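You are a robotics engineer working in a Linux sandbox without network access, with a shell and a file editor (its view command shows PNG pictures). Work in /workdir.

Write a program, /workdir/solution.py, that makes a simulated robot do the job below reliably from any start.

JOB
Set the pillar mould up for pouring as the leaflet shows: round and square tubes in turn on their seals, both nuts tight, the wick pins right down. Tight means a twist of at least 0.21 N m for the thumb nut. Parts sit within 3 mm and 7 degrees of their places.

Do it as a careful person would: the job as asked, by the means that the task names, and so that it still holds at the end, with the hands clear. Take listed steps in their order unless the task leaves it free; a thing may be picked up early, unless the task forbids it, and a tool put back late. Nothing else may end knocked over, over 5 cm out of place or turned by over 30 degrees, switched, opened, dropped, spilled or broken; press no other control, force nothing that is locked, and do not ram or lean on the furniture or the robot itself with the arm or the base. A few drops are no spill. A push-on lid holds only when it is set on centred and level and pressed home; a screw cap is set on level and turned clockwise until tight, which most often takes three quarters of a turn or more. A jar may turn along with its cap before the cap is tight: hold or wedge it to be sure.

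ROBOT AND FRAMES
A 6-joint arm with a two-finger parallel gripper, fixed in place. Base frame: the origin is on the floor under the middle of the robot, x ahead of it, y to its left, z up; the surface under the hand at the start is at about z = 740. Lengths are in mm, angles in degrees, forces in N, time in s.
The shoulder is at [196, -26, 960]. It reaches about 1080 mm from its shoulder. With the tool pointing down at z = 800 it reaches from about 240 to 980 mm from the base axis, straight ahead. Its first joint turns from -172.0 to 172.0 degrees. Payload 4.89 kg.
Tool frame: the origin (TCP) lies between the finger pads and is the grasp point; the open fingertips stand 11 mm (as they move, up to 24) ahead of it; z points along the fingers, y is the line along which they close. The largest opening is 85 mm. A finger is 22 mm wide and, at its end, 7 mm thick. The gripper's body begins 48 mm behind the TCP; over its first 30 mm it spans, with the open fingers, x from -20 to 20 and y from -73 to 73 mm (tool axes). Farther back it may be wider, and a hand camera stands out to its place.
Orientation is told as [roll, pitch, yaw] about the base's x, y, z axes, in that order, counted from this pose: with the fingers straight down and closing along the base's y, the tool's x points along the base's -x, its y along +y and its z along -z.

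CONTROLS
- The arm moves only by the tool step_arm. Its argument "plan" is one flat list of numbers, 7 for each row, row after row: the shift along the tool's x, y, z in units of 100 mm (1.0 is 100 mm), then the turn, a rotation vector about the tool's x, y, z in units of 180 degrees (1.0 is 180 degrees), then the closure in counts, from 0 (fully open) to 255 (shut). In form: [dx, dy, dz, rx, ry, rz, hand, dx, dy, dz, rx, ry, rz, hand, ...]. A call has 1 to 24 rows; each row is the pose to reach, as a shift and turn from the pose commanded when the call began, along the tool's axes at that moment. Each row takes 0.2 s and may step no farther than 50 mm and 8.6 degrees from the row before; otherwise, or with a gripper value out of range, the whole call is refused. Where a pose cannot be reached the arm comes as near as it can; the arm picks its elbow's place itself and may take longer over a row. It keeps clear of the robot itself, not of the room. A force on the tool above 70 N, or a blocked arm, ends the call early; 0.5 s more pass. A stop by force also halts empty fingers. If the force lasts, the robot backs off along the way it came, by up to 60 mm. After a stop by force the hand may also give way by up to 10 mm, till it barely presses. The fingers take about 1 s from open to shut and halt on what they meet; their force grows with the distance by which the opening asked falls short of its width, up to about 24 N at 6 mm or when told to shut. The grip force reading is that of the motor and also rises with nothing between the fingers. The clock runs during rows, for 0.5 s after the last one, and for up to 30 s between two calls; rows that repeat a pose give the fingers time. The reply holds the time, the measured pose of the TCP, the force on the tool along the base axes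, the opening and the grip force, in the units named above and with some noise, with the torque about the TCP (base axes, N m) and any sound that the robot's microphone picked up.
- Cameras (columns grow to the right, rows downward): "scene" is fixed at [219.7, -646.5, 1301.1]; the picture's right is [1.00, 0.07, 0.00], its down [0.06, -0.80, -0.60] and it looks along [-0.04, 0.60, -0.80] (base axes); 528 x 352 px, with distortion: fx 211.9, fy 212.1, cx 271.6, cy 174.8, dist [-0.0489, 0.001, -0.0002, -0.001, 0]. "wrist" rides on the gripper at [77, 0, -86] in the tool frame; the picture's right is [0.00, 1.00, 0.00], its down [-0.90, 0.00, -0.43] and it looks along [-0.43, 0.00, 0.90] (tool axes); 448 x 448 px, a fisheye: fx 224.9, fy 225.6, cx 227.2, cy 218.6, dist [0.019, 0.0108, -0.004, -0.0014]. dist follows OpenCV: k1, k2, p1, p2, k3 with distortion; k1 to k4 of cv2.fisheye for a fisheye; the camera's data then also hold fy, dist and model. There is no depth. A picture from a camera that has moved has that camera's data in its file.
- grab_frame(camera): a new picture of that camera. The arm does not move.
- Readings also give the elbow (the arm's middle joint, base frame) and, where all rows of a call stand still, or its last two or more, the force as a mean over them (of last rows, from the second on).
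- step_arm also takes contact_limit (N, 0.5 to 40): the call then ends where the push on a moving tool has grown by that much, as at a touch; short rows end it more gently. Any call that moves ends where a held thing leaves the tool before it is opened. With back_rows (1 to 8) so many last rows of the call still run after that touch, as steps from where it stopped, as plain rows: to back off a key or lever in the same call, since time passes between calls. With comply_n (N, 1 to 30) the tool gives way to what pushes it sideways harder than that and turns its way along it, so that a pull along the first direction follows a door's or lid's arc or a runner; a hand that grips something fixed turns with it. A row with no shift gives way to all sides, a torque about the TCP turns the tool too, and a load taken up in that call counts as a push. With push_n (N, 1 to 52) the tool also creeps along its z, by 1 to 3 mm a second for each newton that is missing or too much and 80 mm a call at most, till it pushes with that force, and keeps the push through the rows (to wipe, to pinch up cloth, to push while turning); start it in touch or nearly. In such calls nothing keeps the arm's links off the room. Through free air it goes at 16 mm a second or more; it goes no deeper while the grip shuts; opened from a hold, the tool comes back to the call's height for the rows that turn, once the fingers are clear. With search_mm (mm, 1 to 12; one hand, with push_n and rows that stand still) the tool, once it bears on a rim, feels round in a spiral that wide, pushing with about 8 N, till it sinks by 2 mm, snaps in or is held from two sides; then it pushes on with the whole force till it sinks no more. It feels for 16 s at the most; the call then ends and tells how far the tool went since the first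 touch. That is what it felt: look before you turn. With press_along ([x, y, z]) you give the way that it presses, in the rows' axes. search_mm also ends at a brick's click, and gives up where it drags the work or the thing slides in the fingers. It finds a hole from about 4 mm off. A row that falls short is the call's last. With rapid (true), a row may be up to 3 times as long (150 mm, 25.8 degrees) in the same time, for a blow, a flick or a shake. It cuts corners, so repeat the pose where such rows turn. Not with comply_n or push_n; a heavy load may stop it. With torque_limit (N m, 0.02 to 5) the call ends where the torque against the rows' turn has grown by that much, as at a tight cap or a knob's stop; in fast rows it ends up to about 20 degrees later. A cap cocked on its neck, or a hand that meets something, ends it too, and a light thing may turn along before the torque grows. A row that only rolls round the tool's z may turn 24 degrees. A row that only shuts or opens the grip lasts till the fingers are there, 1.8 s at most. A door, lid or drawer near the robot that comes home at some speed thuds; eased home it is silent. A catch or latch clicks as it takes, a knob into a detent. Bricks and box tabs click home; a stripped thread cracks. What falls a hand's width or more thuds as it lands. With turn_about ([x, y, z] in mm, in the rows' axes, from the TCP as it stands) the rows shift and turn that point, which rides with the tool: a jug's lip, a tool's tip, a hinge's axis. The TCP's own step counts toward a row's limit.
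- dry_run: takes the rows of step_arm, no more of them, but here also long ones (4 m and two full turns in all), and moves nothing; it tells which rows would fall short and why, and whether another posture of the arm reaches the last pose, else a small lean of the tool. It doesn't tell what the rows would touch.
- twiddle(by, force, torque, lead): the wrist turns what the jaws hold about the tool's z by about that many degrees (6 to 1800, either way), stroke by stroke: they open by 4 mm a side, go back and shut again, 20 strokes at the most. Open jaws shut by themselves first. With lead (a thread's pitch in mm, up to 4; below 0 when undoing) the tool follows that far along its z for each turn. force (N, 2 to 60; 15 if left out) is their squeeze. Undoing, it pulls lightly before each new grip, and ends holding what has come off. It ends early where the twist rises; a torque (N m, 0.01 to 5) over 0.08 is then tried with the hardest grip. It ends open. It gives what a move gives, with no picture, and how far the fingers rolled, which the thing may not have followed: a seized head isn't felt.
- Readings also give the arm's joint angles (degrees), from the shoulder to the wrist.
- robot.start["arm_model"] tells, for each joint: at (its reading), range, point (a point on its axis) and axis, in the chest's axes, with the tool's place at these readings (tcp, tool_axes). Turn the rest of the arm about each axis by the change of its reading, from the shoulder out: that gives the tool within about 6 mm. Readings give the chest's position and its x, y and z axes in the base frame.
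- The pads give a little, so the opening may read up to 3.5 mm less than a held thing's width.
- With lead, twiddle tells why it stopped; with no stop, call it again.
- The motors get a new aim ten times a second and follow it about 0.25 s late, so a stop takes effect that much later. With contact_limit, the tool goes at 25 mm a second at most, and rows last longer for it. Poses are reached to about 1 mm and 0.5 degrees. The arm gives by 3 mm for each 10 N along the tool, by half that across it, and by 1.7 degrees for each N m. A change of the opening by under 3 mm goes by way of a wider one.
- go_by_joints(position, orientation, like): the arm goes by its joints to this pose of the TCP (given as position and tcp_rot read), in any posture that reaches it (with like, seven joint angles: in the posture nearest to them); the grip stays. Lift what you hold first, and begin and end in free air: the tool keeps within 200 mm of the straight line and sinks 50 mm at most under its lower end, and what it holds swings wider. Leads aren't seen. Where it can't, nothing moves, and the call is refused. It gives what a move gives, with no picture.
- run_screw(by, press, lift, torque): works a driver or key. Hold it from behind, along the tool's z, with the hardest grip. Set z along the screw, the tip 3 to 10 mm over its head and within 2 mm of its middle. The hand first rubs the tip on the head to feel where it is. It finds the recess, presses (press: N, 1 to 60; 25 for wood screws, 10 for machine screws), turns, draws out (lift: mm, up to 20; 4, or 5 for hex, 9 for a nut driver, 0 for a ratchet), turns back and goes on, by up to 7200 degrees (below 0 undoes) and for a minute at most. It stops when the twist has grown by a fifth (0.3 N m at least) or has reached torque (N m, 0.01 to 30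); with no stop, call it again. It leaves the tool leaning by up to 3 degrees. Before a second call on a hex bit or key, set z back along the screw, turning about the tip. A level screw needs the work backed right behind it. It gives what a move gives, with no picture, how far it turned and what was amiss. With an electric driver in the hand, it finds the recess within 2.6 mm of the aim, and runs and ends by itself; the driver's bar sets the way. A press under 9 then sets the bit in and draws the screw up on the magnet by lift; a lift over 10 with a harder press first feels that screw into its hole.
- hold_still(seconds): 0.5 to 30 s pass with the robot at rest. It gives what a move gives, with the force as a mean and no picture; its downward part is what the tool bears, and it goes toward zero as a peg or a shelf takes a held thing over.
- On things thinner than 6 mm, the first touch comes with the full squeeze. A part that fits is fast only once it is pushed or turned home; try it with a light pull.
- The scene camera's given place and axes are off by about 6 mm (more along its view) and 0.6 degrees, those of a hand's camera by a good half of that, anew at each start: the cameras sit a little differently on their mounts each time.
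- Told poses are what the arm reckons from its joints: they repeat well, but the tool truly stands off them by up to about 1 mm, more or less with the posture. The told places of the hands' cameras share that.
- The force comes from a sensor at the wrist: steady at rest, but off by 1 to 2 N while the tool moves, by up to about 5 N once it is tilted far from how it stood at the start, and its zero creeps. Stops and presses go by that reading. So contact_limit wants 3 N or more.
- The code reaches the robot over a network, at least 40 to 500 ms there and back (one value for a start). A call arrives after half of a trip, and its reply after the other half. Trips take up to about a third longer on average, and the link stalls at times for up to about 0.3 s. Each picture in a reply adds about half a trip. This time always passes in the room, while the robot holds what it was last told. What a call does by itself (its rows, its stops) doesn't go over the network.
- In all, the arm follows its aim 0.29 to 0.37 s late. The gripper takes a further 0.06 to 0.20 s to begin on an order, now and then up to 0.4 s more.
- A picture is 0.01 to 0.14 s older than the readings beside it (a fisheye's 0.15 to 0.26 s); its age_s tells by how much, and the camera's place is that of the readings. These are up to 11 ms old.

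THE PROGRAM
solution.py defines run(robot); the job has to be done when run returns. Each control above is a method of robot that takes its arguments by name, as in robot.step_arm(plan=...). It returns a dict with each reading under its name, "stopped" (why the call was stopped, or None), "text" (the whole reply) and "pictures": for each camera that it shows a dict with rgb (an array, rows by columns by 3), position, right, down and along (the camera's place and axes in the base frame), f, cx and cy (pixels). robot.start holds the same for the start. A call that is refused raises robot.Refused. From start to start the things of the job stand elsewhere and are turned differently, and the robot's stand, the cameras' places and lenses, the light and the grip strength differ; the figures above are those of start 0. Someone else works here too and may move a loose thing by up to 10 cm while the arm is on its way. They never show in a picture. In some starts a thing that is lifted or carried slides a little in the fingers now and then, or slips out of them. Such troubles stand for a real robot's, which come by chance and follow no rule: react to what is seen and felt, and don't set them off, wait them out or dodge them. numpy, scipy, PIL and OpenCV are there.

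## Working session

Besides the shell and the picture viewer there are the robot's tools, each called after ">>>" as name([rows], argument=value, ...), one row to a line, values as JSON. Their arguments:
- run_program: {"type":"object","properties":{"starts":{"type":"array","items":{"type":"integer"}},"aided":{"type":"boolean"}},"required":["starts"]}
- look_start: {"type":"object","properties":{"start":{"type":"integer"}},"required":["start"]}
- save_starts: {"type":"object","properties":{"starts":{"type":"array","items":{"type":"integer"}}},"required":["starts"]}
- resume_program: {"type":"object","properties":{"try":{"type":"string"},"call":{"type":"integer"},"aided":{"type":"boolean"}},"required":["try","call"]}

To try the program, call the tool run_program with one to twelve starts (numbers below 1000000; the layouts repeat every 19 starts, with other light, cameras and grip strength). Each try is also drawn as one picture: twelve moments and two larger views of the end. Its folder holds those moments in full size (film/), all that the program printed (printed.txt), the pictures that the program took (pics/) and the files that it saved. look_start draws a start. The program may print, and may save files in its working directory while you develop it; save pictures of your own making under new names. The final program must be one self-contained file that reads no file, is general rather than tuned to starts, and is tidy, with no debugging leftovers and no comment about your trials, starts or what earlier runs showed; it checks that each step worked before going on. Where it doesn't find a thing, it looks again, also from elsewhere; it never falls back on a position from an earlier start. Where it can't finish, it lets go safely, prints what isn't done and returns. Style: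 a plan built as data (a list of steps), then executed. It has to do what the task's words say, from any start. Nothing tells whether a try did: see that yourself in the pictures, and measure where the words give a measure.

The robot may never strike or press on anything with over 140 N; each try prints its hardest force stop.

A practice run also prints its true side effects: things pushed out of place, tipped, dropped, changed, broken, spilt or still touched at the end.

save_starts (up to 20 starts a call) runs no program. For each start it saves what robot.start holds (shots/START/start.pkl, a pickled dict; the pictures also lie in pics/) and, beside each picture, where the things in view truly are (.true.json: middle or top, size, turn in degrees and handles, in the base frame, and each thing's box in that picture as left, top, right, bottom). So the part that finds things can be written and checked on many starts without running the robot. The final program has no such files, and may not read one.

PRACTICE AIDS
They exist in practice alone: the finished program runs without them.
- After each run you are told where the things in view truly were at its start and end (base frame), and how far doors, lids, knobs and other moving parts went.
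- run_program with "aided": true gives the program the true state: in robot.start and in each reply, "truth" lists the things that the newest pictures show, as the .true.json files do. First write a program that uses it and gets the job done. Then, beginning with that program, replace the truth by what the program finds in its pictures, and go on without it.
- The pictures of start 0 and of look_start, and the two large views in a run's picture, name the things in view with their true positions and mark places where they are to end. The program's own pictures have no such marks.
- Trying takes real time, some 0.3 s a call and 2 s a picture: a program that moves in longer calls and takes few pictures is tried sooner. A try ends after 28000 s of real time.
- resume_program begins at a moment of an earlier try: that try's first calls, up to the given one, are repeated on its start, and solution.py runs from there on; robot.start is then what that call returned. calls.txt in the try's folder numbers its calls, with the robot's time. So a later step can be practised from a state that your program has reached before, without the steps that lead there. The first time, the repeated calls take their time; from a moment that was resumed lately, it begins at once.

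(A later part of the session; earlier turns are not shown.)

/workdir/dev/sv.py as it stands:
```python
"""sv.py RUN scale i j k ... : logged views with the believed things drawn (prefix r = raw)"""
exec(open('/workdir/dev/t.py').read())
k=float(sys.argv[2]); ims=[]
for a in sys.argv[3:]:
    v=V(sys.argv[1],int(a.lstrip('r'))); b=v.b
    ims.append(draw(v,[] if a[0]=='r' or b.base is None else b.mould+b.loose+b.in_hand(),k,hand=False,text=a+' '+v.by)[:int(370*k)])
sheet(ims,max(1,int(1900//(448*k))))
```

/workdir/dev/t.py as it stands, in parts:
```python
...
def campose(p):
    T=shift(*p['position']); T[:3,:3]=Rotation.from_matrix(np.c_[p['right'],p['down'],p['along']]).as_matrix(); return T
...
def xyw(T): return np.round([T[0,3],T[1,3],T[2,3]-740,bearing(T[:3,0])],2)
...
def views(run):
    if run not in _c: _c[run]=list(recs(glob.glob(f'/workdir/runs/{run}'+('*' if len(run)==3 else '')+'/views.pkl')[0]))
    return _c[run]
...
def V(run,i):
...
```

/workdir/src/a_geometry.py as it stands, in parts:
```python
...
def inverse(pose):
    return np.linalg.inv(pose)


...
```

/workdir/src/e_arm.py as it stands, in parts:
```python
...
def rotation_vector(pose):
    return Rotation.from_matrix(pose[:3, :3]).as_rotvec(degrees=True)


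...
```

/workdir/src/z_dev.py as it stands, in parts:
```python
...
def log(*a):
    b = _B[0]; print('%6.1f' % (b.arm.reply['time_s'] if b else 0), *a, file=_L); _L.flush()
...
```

>>> run_program(starts=[1,2,5], aided=true)

```text
start 1: the program ran to its end; ended at 683 s after 394 calls; force stops 0; side effects: none; picture: runs/010_start1/film.png
truly, at the start (base frame, mm): mould base middle [658.0, -412.0, 800.0], turned -139.0 degrees; round mould seal middle [734.0, -139.0, 750.0], turned -27.0 degrees; round mould tube middle [795.0, -1.0, 772.0], turned 177.0 degrees; wick pin middle [397.0, -591.0, 799.0], turned -134.0 degrees; square mould seal middle [697.0, -227.0, 750.0], turned -8.0 degrees; square mould tube middle [814.0, -191.0, 772.0], turned -136.0 degrees; wick pin middle [427.0, -622.0, 799.0], turned -134.0 degrees; round mould seal middle [612.0, -310.0, 750.0], turned 61.0 degrees; round mould tube middle [884.0, -116.0, 772.0], turned 142.0 degrees; wick pin middle [462.0, -654.0, 799.0], turned -134.0 degrees; square mould seal middle [404.0, -421.0, 750.0], turned -164.0 degrees; square mould tube middle [954.0, -211.0, 772.0], turned -86.0 degrees; wick pin middle [492.0, -685.0, 799.0], turned -134.0 degrees; round mould seal middle [540.0, -268.0, 750.0], turned -116.0 degrees; round mould tube middle [867.0, -270.0, 772.0], turned -130.0 degrees; wick pin middle [525.0, -715.0, 799.0], turned -134.0 degrees
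truly, at the end (base frame, mm): mould base middle [658.0, -412.0, 800.0], turned -139.0 degrees; round mould seal middle [747.0, -336.0, 764.0], turned 41.0 degrees; round mould tube middle [748.0, -336.0, 799.0], turned 142.0 degrees; wick pin middle [397.0, -591.0, 799.0], turned -134.0 degrees; square mould seal middle [614.0, -450.0, 764.0], turned -49.0 degrees; square mould tube middle [613.0, -450.0, 799.0], turned 130.0 degrees; wick pin middle [427.0, -622.0, 799.0], turned -134.0 degrees; round mould seal middle [571.0, -487.0, 764.0], turned -49.0 degrees; round mould tube middle [658.0, -412.0, 799.0], turned 94.0 degrees; wick pin middle [462.0, -654.0, 799.0], turned -134.0 degrees; square mould seal middle [703.0, -374.0, 764.0], turned -50.0 degrees; square mould tube middle [702.0, -374.0, 799.0], turned 39.0 degrees; wick pin middle [492.0, -685.0, 799.0], turned -134.0 degrees; round mould seal middle [658.0, -412.0, 764.0], turned -139.0 degrees; round mould tube middle [571.0, -487.0, 799.0], turned 30.0 degrees; wick pin middle [525.0, -715.0, 799.0], turned -134.0 degrees
tighten the thumb nut +156 mm from the middle: the thumb nut +156 mm from the middle is not tight yet
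tighten the thumb nut +156 mm from the middle: the thumb nut +156 mm from the middle is not tight yet
Not done: tighten the thumb nut +156 mm from the middle; tighten the thumb nut -156 mm from the middle; tighten the thumb nut +156 mm from the middle; tighten the thumb nut -156 mm from the middle; fit the wick pin -116 mm from the middle; fit the wick pin -58 mm from the middle; fit the wick pin +0 mm from the middle; fit the wick pin +58 mm from the middle; fit the wick pin +116 mm from the middle; take the hand away
sim 683 real 1096 calls 394 views 75

start 2: the program ran to its end; ended at 392 s after 247 calls; force stops 0; side effects: none; picture: runs/010_start2/film.png
truly, at the start (base frame, mm): mould base middle [722.0, -310.0, 800.0], turned -134.0 degrees; round mould seal middle [716.0, -102.0, 750.0], turned -140.0 degrees; round mould tube middle [881.0, -56.0, 772.0], turned 30.0 degrees; wick pin middle [466.0, -506.0, 799.0], turned -133.0 degrees; square mould seal middle [695.0, -183.0, 750.0], turned -118.0 degrees; square mould tube middle [809.0, -88.0, 772.0], turned -140.0 degrees; wick pin middle [496.0, -537.0, 799.0], turned -133.0 degrees; round mould seal middle [561.0, -275.0, 750.0], turned 139.0 degrees; round mould tube middle [1025.0, -103.0, 772.0], turned -123.0 degrees; wick pin middle [531.0, -568.0, 799.0], turned -133.0 degrees; square mould seal middle [504.0, -333.0, 750.0], turned 114.0 degrees; square mould tube middle [1057.0, -279.0, 772.0], turned -89.0 degrees; wick pin middle [562.0, -599.0, 799.0], turned -133.0 degrees; round mould seal middle [639.0, -238.0, 750.0], turned -121.0 degrees; round mould tube middle [947.0, -148.0, 772.0], turned 112.0 degrees; wick pin middle [596.0, -628.0, 799.0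], turned -133.0 degrees
truly, at the end (base frame, mm): mould base middle [722.0, -310.0, 800.0], turned -134.0 degrees; wick pin middle [466.0, -506.0, 799.0], turned -133.0 degrees; wick pin middle [496.0, -537.0, 799.0], turned -133.0 degrees; round mould seal middle [803.0, -226.0, 764.0], turned 136.0 degrees; round mould tube middle [1025.0, -103.0, 772.0], turned -123.0 degrees; wick pin middle [531.0, -568.0, 799.0], turned -133.0 degrees; square mould tube middle [1057.0, -279.0, 772.0], turned -89.0 degrees; wick pin middle [562.0, -599.0, 799.0], turned -133.0 degrees; round mould seal middle [641.0, -393.0, 764.0], turned 136.0 degrees; round mould tube middle [642.0, -393.0, 799.0], turned -81.0 degrees; wick pin middle [596.0, -628.0, 799.0], turned -133.0 degrees; clamp bar middle [784.0, -490.0, 747.0], turned -120.0 degrees; thumb nut middle [559.0, -443.0, 747.0], turned -56.0 degrees; thumb nut middle [610.0, -513.0, 747.0], turned -62.0 degrees; mould leaflet middle [943.0, -583.0, 873.0], turned -133.0 degrees; pin holder middle [530.0, -568.0, 760.0], turned -43.0 degrees
fit the round seal +0 mm from the middle: stopped in row 8: the held thing left the tool; the commanded pose is now the measured one
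fit the square tube +58 mm from the middle: the square tube is not between the fingers
fit the square tube +58 mm from the middle: no square tube is to be seen where the hand can take it
Not done: fit the square tube +58 mm from the middle; fit the round tube +116 mm from the middle; fit the clamp bar +0 mm from the middle; fit the thumb nut -156 mm from the middle; run down the thumb nut -156 mm from the middle; fit the thumb nut +156 mm from the middle; run down the thumb nut +156 mm from the middle; tighten the thumb nut +156 mm from the middle; tighten the thumb nut -156 mm from the middle; tighten the thumb nut +156 mm from the middle; tighten the thumb nut -156 mm from the middle; fit the wick pin -116 mm from the middle; fit the wick pin -58 mm from the middle; fit the wick pin +0 mm from the middle; fit the wick pin +58 mm from the middle; fit the wick pin +116 mm from the middle; take the hand away
sim 391 real 425 calls 247 views 77

start 5: the program ran to its end; ended at 832 s after 502 calls; force stops 0; side effects: none; picture: runs/010_start5/film.png
truly, at the start (base frame, mm): mould base middle [537.0, -330.0, 800.0], turned -131.0 degrees; round mould seal middle [456.0, -139.0, 750.0], turned -49.0 degrees; round mould tube middle [586.0, -19.0, 772.0], turned -148.0 degrees; wick pin middle [246.0, -463.0, 799.0], turned -141.0 degrees; square mould seal middle [514.0, -197.0, 750.0], turned -104.0 degrees; square mould tube middle [665.0, -132.0, 772.0], turned -132.0 degrees; wick pin middle [271.0, -498.0, 799.0], turned -141.0 degrees; round mould seal middle [388.0, -314.0, 750.0], turned -122.0 degrees; round mould tube middle [854.0, -166.0, 772.0], turned -78.0 degrees; wick pin middle [302.0, -533.0, 799.0], turned -141.0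 degrees; square mould seal middle [333.0, -388.0, 750.0], turned -160.0 degrees; square mould tube middle [814.0, -253.0, 772.0], turned -59.0 degrees; wick pin middle [327.0, -568.0, 799.0], turned -141.0 degrees; round mould seal middle [420.0, -229.0, 750.0], turned -160.0 degrees; round mould tube middle [672.0, -331.0, 772.0], turned -129.0 degrees; wick pin middle [357.0, -602.0, 799.0], turned -142.0 degrees
truly, at the end (base frame, mm): mould base middle [537.0, -330.0, 800.0], turned -131.0 degrees; round mould seal middle [614.0, -243.0, 764.0], turned -41.0 degrees; round mould tube middle [537.0, -330.0, 799.0], turned 171.0 degrees; wick pin middle [246.0, -463.0, 799.0], turned -141.0 degrees; square mould seal middle [499.0, -373.0, 764.0], turned -131.0 degrees; square mould tube middle [499.0, -373.0, 799.0], turned 139.0 degrees; wick pin middle [401.0, -274.0, 745.0], turned -85.0 degrees; round mould seal middle [460.0, -417.0, 764.0], turned 138.0 degrees; round mould tube middle [613.0, -244.0, 799.0], turned -104.0 degrees; wick pin middle [666.0, -375.0, 745.0], turned -14.0 degrees; square mould seal middle [576.0, -287.0, 764.0], turned -43.0 degrees; square mould tube middle [575.0, -286.0, 799.0], turned 47.0 degrees; wick pin middle [327.0, -568.0, 799.0], turned -141.0 degrees; round mould seal middle [537.0, -330.0, 764.0], turned 139.0 degrees; round mould tube middle [460.0, -417.0, 799.0], turned 55.0 degrees; clamp bar middle [537.0, -331.0, 839.0], turned -132.0 degrees
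tighten the thumb nut -156 mm from the middle: the thumb nut -156 mm from the middle is not tight yet
fit the wick pin -116 mm from the middle: the wick pin -116 mm from the middle is not to be seen in its seat
fit the wick pin -116 mm from the middle: the wick pin -116 mm from the middle will not go home
Not done: fit the wick pin -116 mm from the middle; fit the wick pin -58 mm from the middle; fit the wick pin +0 mm from the middle; fit the wick pin +58 mm from the middle; fit the wick pin +116 mm from the middle; take the hand away
sim 832 real 1349 calls 502 views 91
```

```bash
cd /workdir
grep -v '    #' runs/010_start1/log.txt | grep -v observe | sed 's/ mm from the middle//; s/  */ /g' | cut -c1-150 | awk 'NR<18 || (NR>40 && NR<54) || NR>72' | head -70
```

```text
 0.0 STEP 0 find the mould base call 0 real 0
 22.4 base [658.45, -411.11, 0.0, 40.62] [2.8 2.5 2. ] [0.13, 0.17, 0.02]
 22.4 STEP 1 find the parts call 16 real 24
 33.4 STEP 2 fit the round seal -116 call 23 real 37
 36.5 grasp round seal [ 612.1 -310.3 0. 61.4] lean 0 roll -13 open 62 merit 8.0 true-est [-0.1 0.3 -0.5] tilt 0
 45.9 v11 picked [ 0.8 0. 27.2 0.2 -0. ] 0.92/0.99 gap 46.1
 51.1 v12 hold [ 0.8 -0.5 29. 0.2 0.1] 0.58/0.64 0.98/0.64 0.95/0.62 free [ 2. -0.5 27.2 2.8 0.3] true-est [ 0.2 -0.8 1.2] tilt 0
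 51.1 v12 mould [ 0.6 -0.1 0. 0. ] 1.00/0.66 
 53.5 v13 hold [ 0.8 -0.5 29. 0.2 0.3] 0.96/0.64 0.99/0.62 0.99/0.62 free [ 1.1 -0.5 28. 1.2 0.3] true-est [ 0.8 -0.4 1.5] tilt 0
 56.9 let go at [-116.3 0.1 12.5]
 59.7 v14 sits True [ 0.8 -0.1 0. 0. ] 0.98/0.75 true-est [ 0.6 -0.4 -0.5] tilt 0
 59.7 STEP 3 fit the square seal -58 call 41 real 65
 64.0 grasp square seal [ 697.2 -226. 0. 82. ] lean 0 roll 67 open 62 merit 8.0 true-est [-0.2 -1. -0.5] tilt 0
 73.4 v16 picked [-0.4 0. 27.1 -0.1 -0. ] 0.97/0.98 gap 46.1
 77.2 v17 hold [-0.4 -0.7 27.1 -0.1 0.7] 0.83/0.57 0.93/0.58 0.95/0.57 free [-0.1 -0.5 28.2 1.5 0. ] true-est [ 0.1 -0.6 -0.3] tilt 0
 77.2 v17 mould [ 0.4 -0.1 0. 0.1] 1.00/0.59 
 79.5 v18 hold [-0.4 -0.4 27.1 -0.1 0.4] 0.96/0.58 0.97/0.58 0.97/0.58 free [-0.3 -0.4 27.3 0.1 0.4] true-est [ 0.8 -0.5 -0.6] tilt 0
 160.2 v33 hold [-0.4 0.9 28. 0. -0.1] 0.74/0.64 0.80/0.64 0.86/0.63 free [-0.8 0.9 27.8 1.4 0.2] true-est [ 0.4 -0.4 -0.3] tilt 0
 163.7 let go at [115.9 0. 14.2]
 166.7 v34 sits True [ 0.2 -0.1 0. 0. ] 0.91/0.76 true-est [ 0.5 -0.4 -0.5] tilt 0
 166.7 STEP 7 fit the round tube -116 call 117 real 173
 170.4 grasp round tube [ 867.3 -269.2 0. 0. ] lean 0 roll -88 open 58 merit 8.0 true-est [-0.3 -0.8 -0.5] tilt 0
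 180.3 v36 picked [-0.3 0. 65.6 0. -0. ] 0.69/0.98 gap 41.3
 188.5 v37 hold [-0.3 -0.3 67.9 0. -0. ] 0.58/0.67 0.77/0.69 0.84/0.68 free [ 0.2 -0.3 66.6 -0.9 0. ] true-est [0.2 0.6 2.1] tilt 0
 188.5 v37 mould [ 0.9 -0.2 0. -0.1] 0.88/0.45 
 190.7 v38 hold [-0.3 -0.4 67.9 0. -0. ] 0.77/0.68 0.89/0.68 0.96/0.66 free [ 0.6 -0.4 64.7 -1.1 0. ] true-est [ 0.8 -0.2 2.1] tilt 0
 194.6 let go at [-115.9 0.1 25.1]
 197.6 v39 sits True [2. 0.6 0. 0. ] 0.77/0.98 true-est [ 0.6 -0.4 -0.5] tilt 0
 197.6 STEP 8 fit the square tube -58 call 137 real 210
 202.3 grasp square tube [ 813.2 -189.3 0. 43.5] lean 0 roll 22 open 58 merit 8.0 true-est [ 0.8 -1.7 -0.5] tilt 0
 280.1 v53 hold [ 6.9 1.1 64.7 9.9 -2.5] 0.62/0.64 0.65/0.66 0.67/0.66 free [ 8.5 0.8 67. 12.3 -0.4] true-est [ 0.6 -1.5 -0.6] tilt 0
 289.4 let go at [57.6 0.2 27.7]
 292.1 v54 sits True [-0.5 0.9 0. -1.2] 0.85/0.98 true-est [ 0.5 -1.7 -0.5] tilt 0
 292.1 STEP 11 fit the round tube +116 call 198 real 323
 298.2 grasp round tube [795.6 -0.4 0. 0. ] lean 0 roll -86 open 58 merit 8.0 true-est [-0.6 -0.6 -0.5] tilt 0
 308.7 v56 picked [ 0.3 0. 65. 0. -0. ] 0.74/0.98 gap 41.3
 313.1 v57 hold [ 0.3 0.9 65. 0. -0. ] 0.65/0.65 0.75/0.65 0.61/0.63 free [ 2.5 0.2 62.1 -1.1 0. ] true-est [ 0. -1.3 -0.6] tilt 0
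 313.1 v57 mould [-1.2 -0.3 0. -0.1] 0.78/0.23 MOVED
 315.4 v58 hold [ 0.3 1. 65. 0. -0. ] 0.78/0.66 0.85/0.65 0.84/0.65 free [ 0.8 1. 65.6 0.7 0. ] true-est [ 0.2 -1.6 -0.4] tilt 0
 336.6 let go at [119.2 -0.3 26.7]
 340.1 v59 sits True [ 1.4 0.7 0. -0. ] 0.71/0.98 true-est [ 2.1 -0.3 -0.5] tilt 0
 340.1 STEP 12 fit the clamp bar +0 call 219 real 404
 343.9 grasp clamp bar [ 792.7 -441. 0. 42.9] lean 0 roll -83 open 36 merit 8.0 
 352.5 v61 picked [-0.2 0. 26.8 -0.2 0. ] 0.87/0.53 gap 19.9
 355.7 v62 hold [-0.2 0.8 26.8 -0.2 0.1] 0.76/0.45 0.76/0.45 0.66/0.44 free [ 0.6 1. 25.5 -4.8 -0.5] 
 355.7 v62 mould [ 0.1 -1.2 0. 0. ] 0.88/0.05 
 357.3 v63 hold [-0.2 1.1 26.8 -0.2 0.1] 0.77/0.45 0.76/0.45 0.84/0.45 free [ 0.9 1.1 25.6 -2.4 -0. ] 
 370.2 let go at [ 0.2 1.4 92.5]
 372.9 v64 sits True [0.6 0.8 0. 0.2] 0.82/0.69 
 372.9 STEP 13 fit the thumb nut -156 call 240 real 468
 377.3 grasp thumb nut [ 475.1 -373. 0. 0. ] lean 0 roll -86 open 45 merit 8.0 
 385.9 v66 picked [-0.7 0. 28.3 0. 0. ] 0.88/0.98 gap 29.3
 392.5 v67 hold [-0.7 -0.3 28.3 0. -0. ] 0.73/0.61 0.86/0.63 0.89/0.64 free [-2.5 -0.3 31.5 -0.5 0. ] 
 392.5 v67 mould [-0.1 -0.6 0. -0. ] 0.75/0.17 
 394.1 v68 hold [-0.7 -0.5 28.3 0. -0. ] 0.80/0.64 0.81/0.63 0.89/0.64 free [-3. -0.5 31.2 -1.1 0. ] 
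 397.7 let go at [-155.8 0.4 113.4]
 400.8 v69 sits True [ 0.6 0.2 0. -0. ] 0.84/0.98 
 400.8 STEP 14 run down the thumb nut -156 call 260 real 503
 482.9 STEP 15 fit the thumb nut +156 call 290 real 661
 488.1 grasp thumb nut [ 588. -651.6 0. 0. ] lean 0 roll 75 open 45 merit 8.0 
 496.9 v71 picked [-1.2 0. 27.8 0. -0. ] 0.91/0.98 gap 28.8
 503.7 v72 hold [-1.2 0.7 27.8 0. 0. ] 0.78/0.64 0.79/0.64 0.93/0.66 free [-4.3 0.6 31.6 -0.4 0. ] 
 503.7 v72 mould [ 1.7 0.2 0. -0.2] 0.77/0.16 MOVED
 505.3 v73 hold [-5. 0.7 31.7 -0.1 0. ] 0.63/0.63 0.71/0.63 0.90/0.68 free [-5. 0.7 31.7 -0.1 0. ] 
 513.5 let go at [158.9 0.9 109.7]
 516.2 v74 sits True [-0.3 1. 0. 0. ] 0.87/0.98 
 516.2 STEP 16 run down the thumb nut +156 call 311 real 712
 584.0 STEP 17 tighten the thumb nut +156 call 337 real 858
 630.0 SETBACK the thumb nut +156 is not tight yet v74 0.87/0.98 [776.5, -308.8, 874.1]
 631.0 STEP 17 tighten the thumb nut +156 call 366 real 985
```

```bash
cd /workdir && for r in 1 5; do python3 - $r <<'EOF'
import re,sys
on=False
for l in open(f'/workdir/runs/010_start{sys.argv[1]}/log.txt'):
    if 'STEP' in l:
        on=('tighten' in l or 'run down' in l)
        if on: print('\n',l[:45],l.split('call')[1].strip(),end=': ')
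    elif on and '#' in l:
        m=re.search(r'\[.*?, .*?, (.*?)\] F \[(.*?), (.*?), (.*?)\] T \[.*?, .*?, (.*?)\] gap (\S+) j6 (\S+) ?(.*)',l)
        print('%d:%s'%(float(m[7]),m[5]),m[8][:25],end=' ')
EOF
done; grep -A4 'STEP 17' runs/010_start1/log.txt | cut -c1-170
```

```text
  400.8 STEP 14 run down the thumb nut -156 mm 260 real 503: -155:0.01  156:0.06  156:0.03  156:0.04  156:0.03  156:0.03  156:0.03  155:-0.06 stopped in row 13: the to 
  516.2 STEP 16 run down the thumb nut +156 mm 311 real 712: -155:0.01  156:0.04  156:0.03  156:0.04  156:0.04  156:0.05  8:0.04 stopped in row 9: the tor 
  584.0 STEP 17 tighten the thumb nut +156 mm  337 real 858: -119:0.02  
  631.0 STEP 17 tighten the thumb nut +156 mm  366 real 985: -120:0.02  71:0.09  83:0.1  107:0.16  119:0.18  131:0.22  143:0.23  
  360.9 STEP 14 run down the thumb nut -156 mm 261 real 429: -155:-0.01  155:0.03  156:0.02  156:0.04  155:0.03  156:0.02  156:0.03  156:0.03  -27:-0.08 stopped in row 6: the tor 
  472.8 STEP 16 run down the thumb nut +156 mm 317 real 636: -155:0.01  155:0.02  156:0.03  156:0.0  156:0.01  156:0.01  155:0.07  -13:-0.1 stopped in row 8: the tor 
  543.8 STEP 17 tighten the thumb nut +156 mm  347 real 775: -119:-0.01  -108:0.1  -96:0.09  -84:0.1  -72:0.1  -60:0.1  -48:0.13  -36:0.09  -24:0.12  0:0.11  11:0.13  23:0.12  35:0.15  47:0.15  59:0.17  71:0.19  83:0.17  95:0.25  107:0.17  131:0.27  
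  587.6 STEP 18 tighten the thumb nut -156 mm  374 real 899: -119:0.01  -108:0.2  -84:0.29  -72:0.12  -48:0.19  -24:0.25  -11:0.11  11:0.15  35:0.24  47:0.11  71:0.18  95:0.26  107:0.11  131:0.19  
  635.3 STEP 18 tighten the thumb nut -156 mm  403 real 1005: -120:-0.01  -108:0.19  -84:0.28  
  652.3 STEP 19 tighten the thumb nut +156 mm  411 real 1025: -119:0.01  -108:0.31  
  662.0 STEP 20 tighten the thumb nut -156 mm  417 real 1036: -120:0.0  -108:0.2  -84:0.28   584.0 STEP 17 tighten the thumb nut +156 mm from the middle call 337 real 858
 590.3     #341 {'contact_limit': 7} [777.1, -309.8, 874.1] F [-0.3, -0.3, -0.2] T [0.05, -0.04, 0.02] gap 39.1 j6 -119.9 
 630.0 SETBACK the thumb nut +156 mm from the middle is not tight yet v74 0.87/0.98 [776.5, -308.8, 874.1]
 631.0 STEP 17 tighten the thumb nut +156 mm from the middle call 366 real 985
 639.2     #369 {'contact_limit': 7} [777.3, -309.3, 874.2] F [-0.2, -1.2, 0.0] T [0.17, -0.03, 0.02] gap 39.1 j6 -120.0 
 666.7     #386 {} [776.5, -310.7, 873.6] F [-0.1, -5.8, -0.1] T [0.08, 0.0, 0.09] gap 29.3 j6 71.7 
 668.3     #387 {} [776.5, -310.6, 873.6] F [0.3, -3.1, -0.4] T [-0.07, 0.1, 0.1] gap 29.3 j6 83.8 
 672.4     #389 {} [777.3, -309.5, 873.7] F [4.1, -2.4, 0.0] T [0.07, -0.03, 0.16] gap 28.8 j6 107.9 
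```

```bash
cd /workdir && cat > /tmp/e7.py <<'EOF'
exec(open('/workdir/dev/t.py').read())
for run in ('010_start1','010_start5','010_start2'):
    R=views(run); rel=[inverse(r['hand'])@campose(r['pic']) for r in R]
    t=np.array([x[:3,3] for x in rel]); w=np.array([rotation_vector(x@inverse(rel[0])) for x in rel])
    print(run,t.mean(0),t.std(0),w.std(0))
    if run.endswith('t1'):
      for i in list(range(0,20)): print(i,R[i]['by'],xyw(R[i]['hand']),t[i],w[i])
for r in views('010_start5')[60:]:
    for t in r['truth']:
        if 'nut' in t['name']: print(t)
EOF
python3 /tmp/e7.py | head -40; python3 dev/sv.py 010_start1 1.4 r11 r12 r13 r31 r32 r33
```

```text
010_start1 [ 76.96   0.06 -85.9 ] [0.41 0.68 0.18] [0.08 0.06 0.03]
0 look_from [ 667.3 -269.1  340.6  158.1] [ 77.16   0.63 -85.5 ] [-0.  0. -0.]
1 look_from [ 567.7 -513.6  174.9  130.9] [ 77.38   0.5  -85.86] [0.08 0.02 0.08]
2 look_from [ 765.8 -343.6  175.1  130.9] [ 77.21  -0.06 -85.97] [0.01 0.01 0.05]
3 look_from [ 718.8 -489.8  174.9  130.4] [ 77.64   0.31 -85.73] [ 0.07 -0.06  0.06]
4 measure_base [ 653.9 -413.7   87.7   40.8] [ 77.05  -0.98 -86.34] [0.01 0.16 0.07]
5 measure_base [ 653.9 -413.7   88.   130.8] [ 77.68   0.12 -86.04] [0.12 0.02 0.09]
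6 measure_base [ 653.9 -413.8   88.  -139.5] [ 76.52   0.91 -86.07] [0.14 0.05 0.03]
7 look_from [ 532.7 -571.8  300.2  133. ] [ 77.62   0.34 -85.4 ] [ 0.06 -0.03 -0.02]
8 look_from [ 645.  -395.6  300.4  148.5] [ 77.26   0.33 -85.87] [0.07 0.01 0.05]
9 look_from [ 850.8 -333.4  299.7  158.4] [ 77.38   0.48 -86.07] [0.08 0.01 0.05]
10 approach [ 608.5 -308.9  158.6  151.2] [ 77.11   0.69 -86.17] [ 0.16 -0.01  0.03]
11 pick [ 612.3 -310.2   27.2  151.2] [ 77.29   0.45 -85.87] [0.11 0.03 0.  ]
12 insert [ 569.6 -487.   162.3   40.6] [ 77.33  -0.84 -85.88] [ 0.04  0.14 -0.02]
13 insert [ 570.  -487.4   56.    40.7] [ 76.92  -0.83 -85.67] [0.   0.15 0.03]
14 install [ 570.1 -487.3   70.8   40.7] [ 76.87  -0.48 -85.87] [0.07 0.15 0.03]
15 approach [ 696.9 -225.7  158.9   83.1] [ 77.36  -0.38 -85.77] [0.01 0.05 0.08]
16 pick [ 696.8 -226.    27.1   82. ] [ 77.24  -0.43 -86.07] [0.03 0.06 0.01]
17 insert [ 614.6 -448.7  161.9   40.8] [ 77.09  -0.96 -85.73] [-0.02  0.12  0.02]
18 insert [ 614.8 -448.6   54.2   41.3] [ 76.86  -0.78 -86.03] [0.02 0.13 0.01]
19 install [ 614.7 -448.6   69.    40.8] [ 76.89  -0.88 -85.83] [-0.02  0.08  0.03]
010_start5 [ 76.67  -0.17 -85.85] [0.61 0.41 0.17] [0.04 0.05 0.03]
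010_start2 [ 77.03   0.51 -85.76] [0.66 0.72 0.26] [0.06 0.06 0.04]
```

View /workdir/v/a.png

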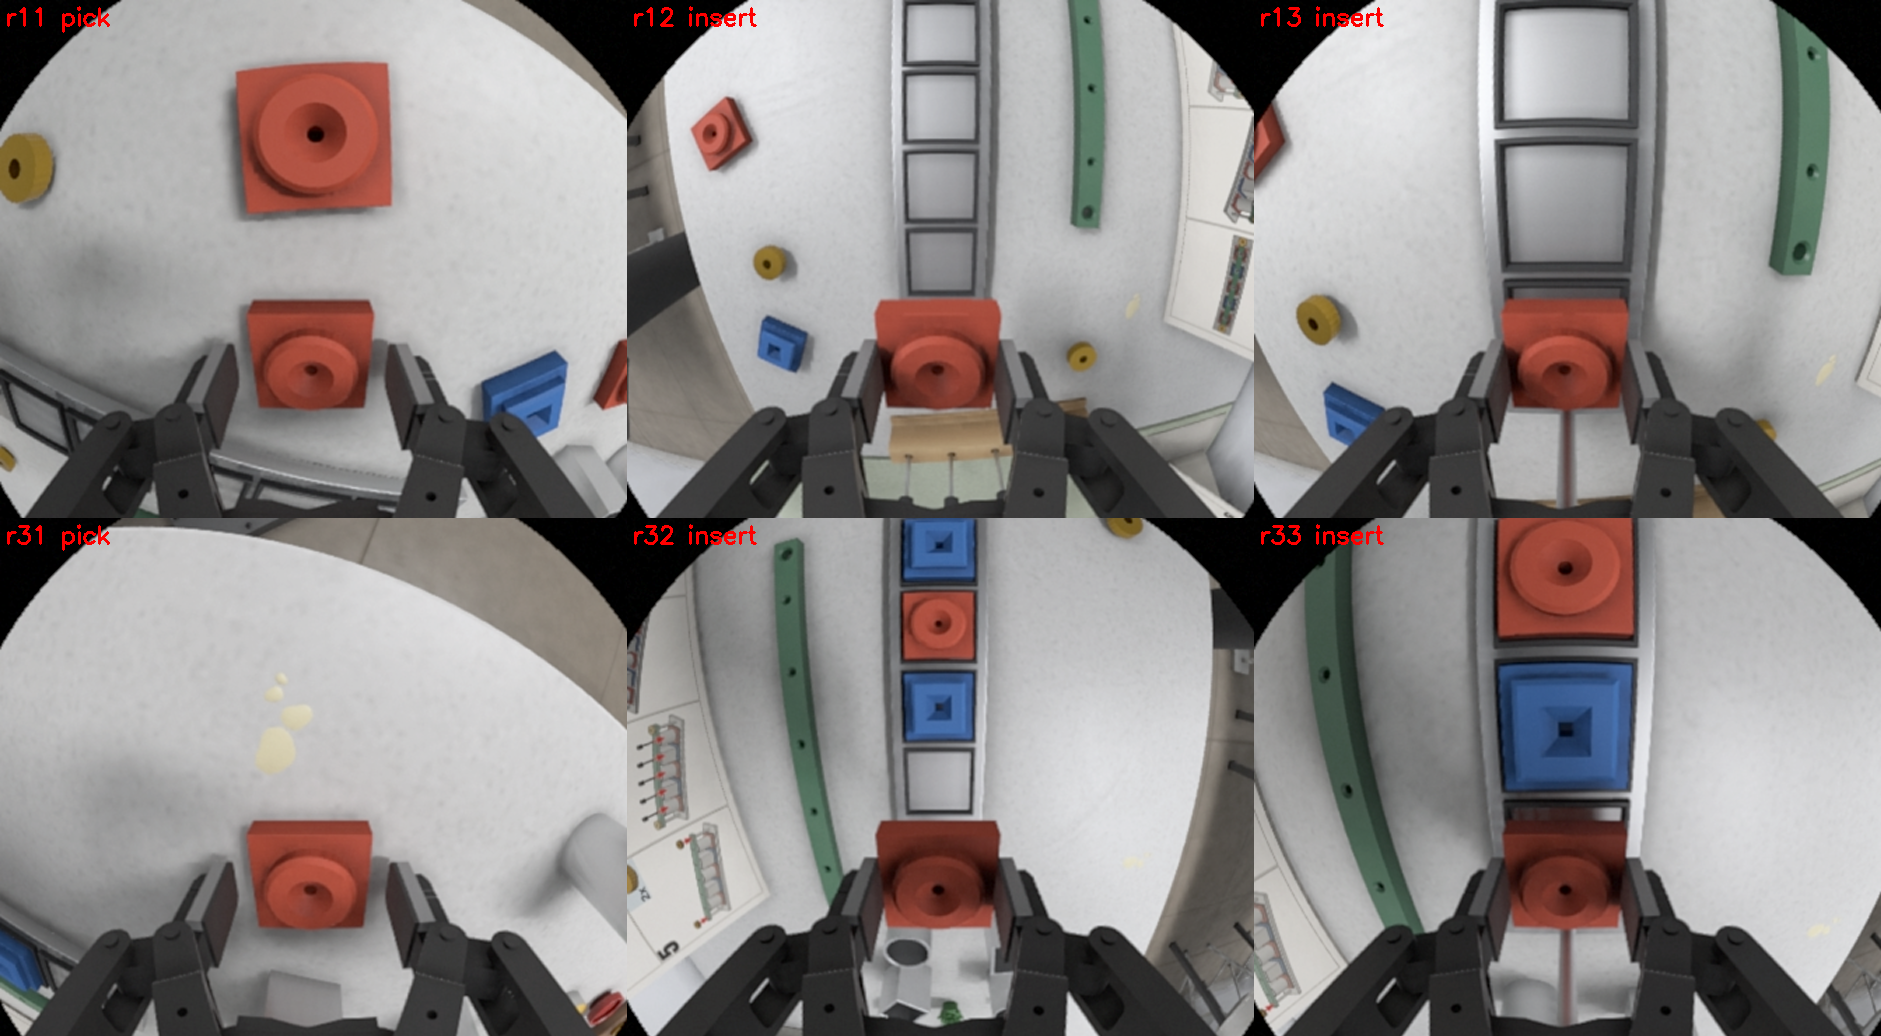

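```bash
cd /workdir && cat > dev/lg.sh <<'EOF'
#!/bin/bash
# lg.sh RUN fromstep tostep [width]
awk -v a="STEP $2 " -v b="STEP $3 " 'index($0,b){exit} index($0,a){on=1} on' /workdir/runs/$1/log.txt | sed "s/ mm from the middle//; s/  */ /g; s/{'contact_limit': /{c/; s/stopped in row/st/; s/the force on the tool changed.*/force/" | cut -c1-${4:-170}
EOF
chmod +x dev/lg.sh; dev/lg.sh 010_start5 21 22 230 | head -24; dev/lg.sh 010_start2 4 5 | head -12;  dev/lg.sh 010_start2 10 11 | head -10
```

```text
 674.4 STEP 21 fit the wick pin -116 call 425 real 1052
 677.7 v76 observe 0 0 0 0 0 0 1 5
 677.7 grasp wick pin [ 300.3 -532.5 6.5 128.4] lean 0 roll -72 open 30 merit 8.0 true-est [ 1.7 -0.5 0. ] tilt 1
 680.2 #431 {c7} [300.4, -532.7, 858.7] F [-0.4, 0.2, 0.7] T [-0.05, -0.08, 0.02] gap 29.1 j6 -72.2 
 685.3 v77 picked [ 1.1 0. 112.2 2.7 0. ] 0.69/0.97 gap 13.9
 690.8 v78 hold [-21.9 -0.1 114.4 -9.8 0.4] 0.32/0.56 0.59/0.26 1.00/0.28 free [-21.9 -0.1 114.4 -9.8 0.4] true-est [7.6 8.4 1.8] tilt 1
 690.8 v78 mould [ 1. -0.7 0. -0.6] 0.75/0.31 
 692.4 v79 hold [-21.9 0.1 114.4 -9.8 0.4] 0.98/0.28 1.00/0.28 1.00/0.31 free [-21.5 0.1 115.5 -9. 0.4] true-est [7. 7. 4.2] tilt 11
 693.5 #441 {c6} [460.9, -415.5, 956.7] F [-0.6, -0.1, 1.0] T [-0.02, -0.09, -0.01] gap 13.9 j6 67.8 st 6: force
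 695.1 #442 {'push_n': 10, 'search_mm': 3} [460.1, -417.0, 951.9] F [-1.2, -1.7, 7.0] T [-0.03, -0.16, -0.03] gap 13.6 j6 65.6 the tool went since the first touch: [-0.8, -0.8, -4.2]
 715.7 v80 hold [-21.9 0.2 110.3 -9.8 0.4] 0.23/0.51 0.98/0.26 0.99/0.26 free [-20.6 0.1 111.3 -8.7 0.3] true-est [ 9.6 10.2 3.9] tilt 16
 716.7 #448 {c6} [460.8, -415.5, 951.7] F [-0.7, -0.3, 0.9] T [-0.01, -0.08, -0.02] gap 13.6 j6 67.9 st 6: force
 718.5 #449 {'push_n': 10, 'search_mm': 3} [452.6, -428.0, 911.8] F [-5.5, -6.3, 8.2] T [0.06, -0.09, 0.0] gap 13.6 j6 62.5 the tool went since the first touch: [-7.8, -12.2, -39.6]
 741.8 v81 hold [-41.7 0.1 101.7 -20.9 2. ] 0.17/0.31 0.38/0.31 0.79/0.26 free [-41.7 0.1 101.7 -20.9 2. ] 
 743.0 #455 {c6} [461.4, -415.3, 887.0] F [-1.2, -2.3, 2.8] T [0.21, -0.16, 0.04] gap 13.6 j6 62.1 
 748.6 #456 {c6} [460.9, -415.6, 871.7] F [-1.2, -1.0, 2.1] T [0.08, -0.19, -0.01] gap 13.6 j6 62.1 st 6: force
 750.6 let go at [-114.8 1.3 21.9]
 753.7 v82 sits False [4.6 0.9 0. 0. ] 0.40/0.97 
 753.7 SETBACK the wick pin -116 is not to be seen in its seat v82 0.40/0.97 [460.9, -415.7, 903.9]
 754.7 STEP 21 fit the wick pin -116 call 460 real 1205
 757.1 v83 observe 0 0 0 0 0 0 1 4
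 757.1 grasp wick pin [ 271.8 -498.6 6.5 128.3] lean 0 roll 60 open 30 merit 8.0 true-est [-0.8 0.6 0. ] tilt 1
 759.6 #465 {c7} [271.9, -498.9, 858.9] F [-0.6, 0.2, 0.3] T [-0.06, -0.11, 0.0] gap 29.4 j6 60.0 
 764.7 v84 picked [ 0.4 -0. 112.4 1.4 0. ] 0.70/0.97 gap 13.9
 96.9 STEP 4 fit the round seal +0 call 62 real 100
 102.1 v20 observe 2 1 3 2 1 2 1 5
 102.1 grasp round seal [ 561.5 -274.3 0. 48.6] lean 0 roll -1 open 62 merit 8.0 true-est [-0.5 -0.7 -0.5] tilt 0
 105.6 #68 {c7} [561.4, -274.0, 767.7] F [0.0, 0.1, -0.1] T [-0.01, -0.01, 0.02] gap 61.9 j6 -0.9 
 111.7 v21 picked [-0.3 -0. 27.7 0.2 -0. ] 0.99/0.99 gap 46.0
 113.1 #73 {} [642.4, -292.1, 902.6] F [0.4, -0.3, -0.6] T [0.04, 0.02, 0.01] gap 0.0 j6 -41.9 heard: thud | st 8: the held thing left the tool; the commanded pose is now
 115.3 SETBACK st 8: the held thing left the tool; the commanded pose is now the measured one v21 0.99/0.99 [642.4, -292.1, 902.6]
 116.2 STEP 4 fit the round seal +0 call 74 real 115
 118.3 v22 observe 1 1 4 2 1 2 1 5
 118.3 grasp round seal [ 717.1 -100.1 0. 39.5] lean 0 roll -60 open 62 merit 8.0 true-est [-1.1 -1.9 -0.5] tilt 0
 121.8 #79 {c7} [717.8, -100.5, 767.6] F [-0.1, 0.1, 0.2] T [-0.02, -0.02, 0.03] gap 61.2 j6 -59.7 
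 127.7 v23 picked [ 1.2 0. 27.6 -0.1 0. ] 0.90/0.99 gap 46.0
 310.3 STEP 10 fit the square tube +58 call 195 real 335
 315.0 v53 observe 0 0 1 3 1 2 1 5
 318.2 v54 observe 0 0 1 3 1 2 1 5
 318.2 grasp square tube [1057.4 -277. 0. 1.3] lean 38 roll -23 open 58 merit -3.4 true-est [-0.4 -2. -0.5] tilt 0
 321.3 #203 {c7} [1050.3, -277.2, 803.1] F [1.4, 0.7, -2.7] T [-0.06, -0.02, -0.01] gap 57.6 j6 -23.3 
 323.9 SETBACK the square tube is not between the fingers v55 0.60/0.98 [1050.3, -277.2, 803.1]
 325.6 STEP 10 fit the square tube +58 call 205 real 348
 327.7 v56 observe 0 0 1 0 1 2 1 5
 331.2 v57 observe 0 0 1 0 1 2 1 5
 334.0 v58 observe 0 0 1 0 1 2 1 5
```

```bash
cd /workdir && python3 dev/sv.py 010_start5 1.4 r76 r77 r78 r79 r82 r83 && cp v/a.png v/b.png && python3 dev/sv.py 010_start2 1.4 22 53 54 55 56 59
```

```text
(no output)
```

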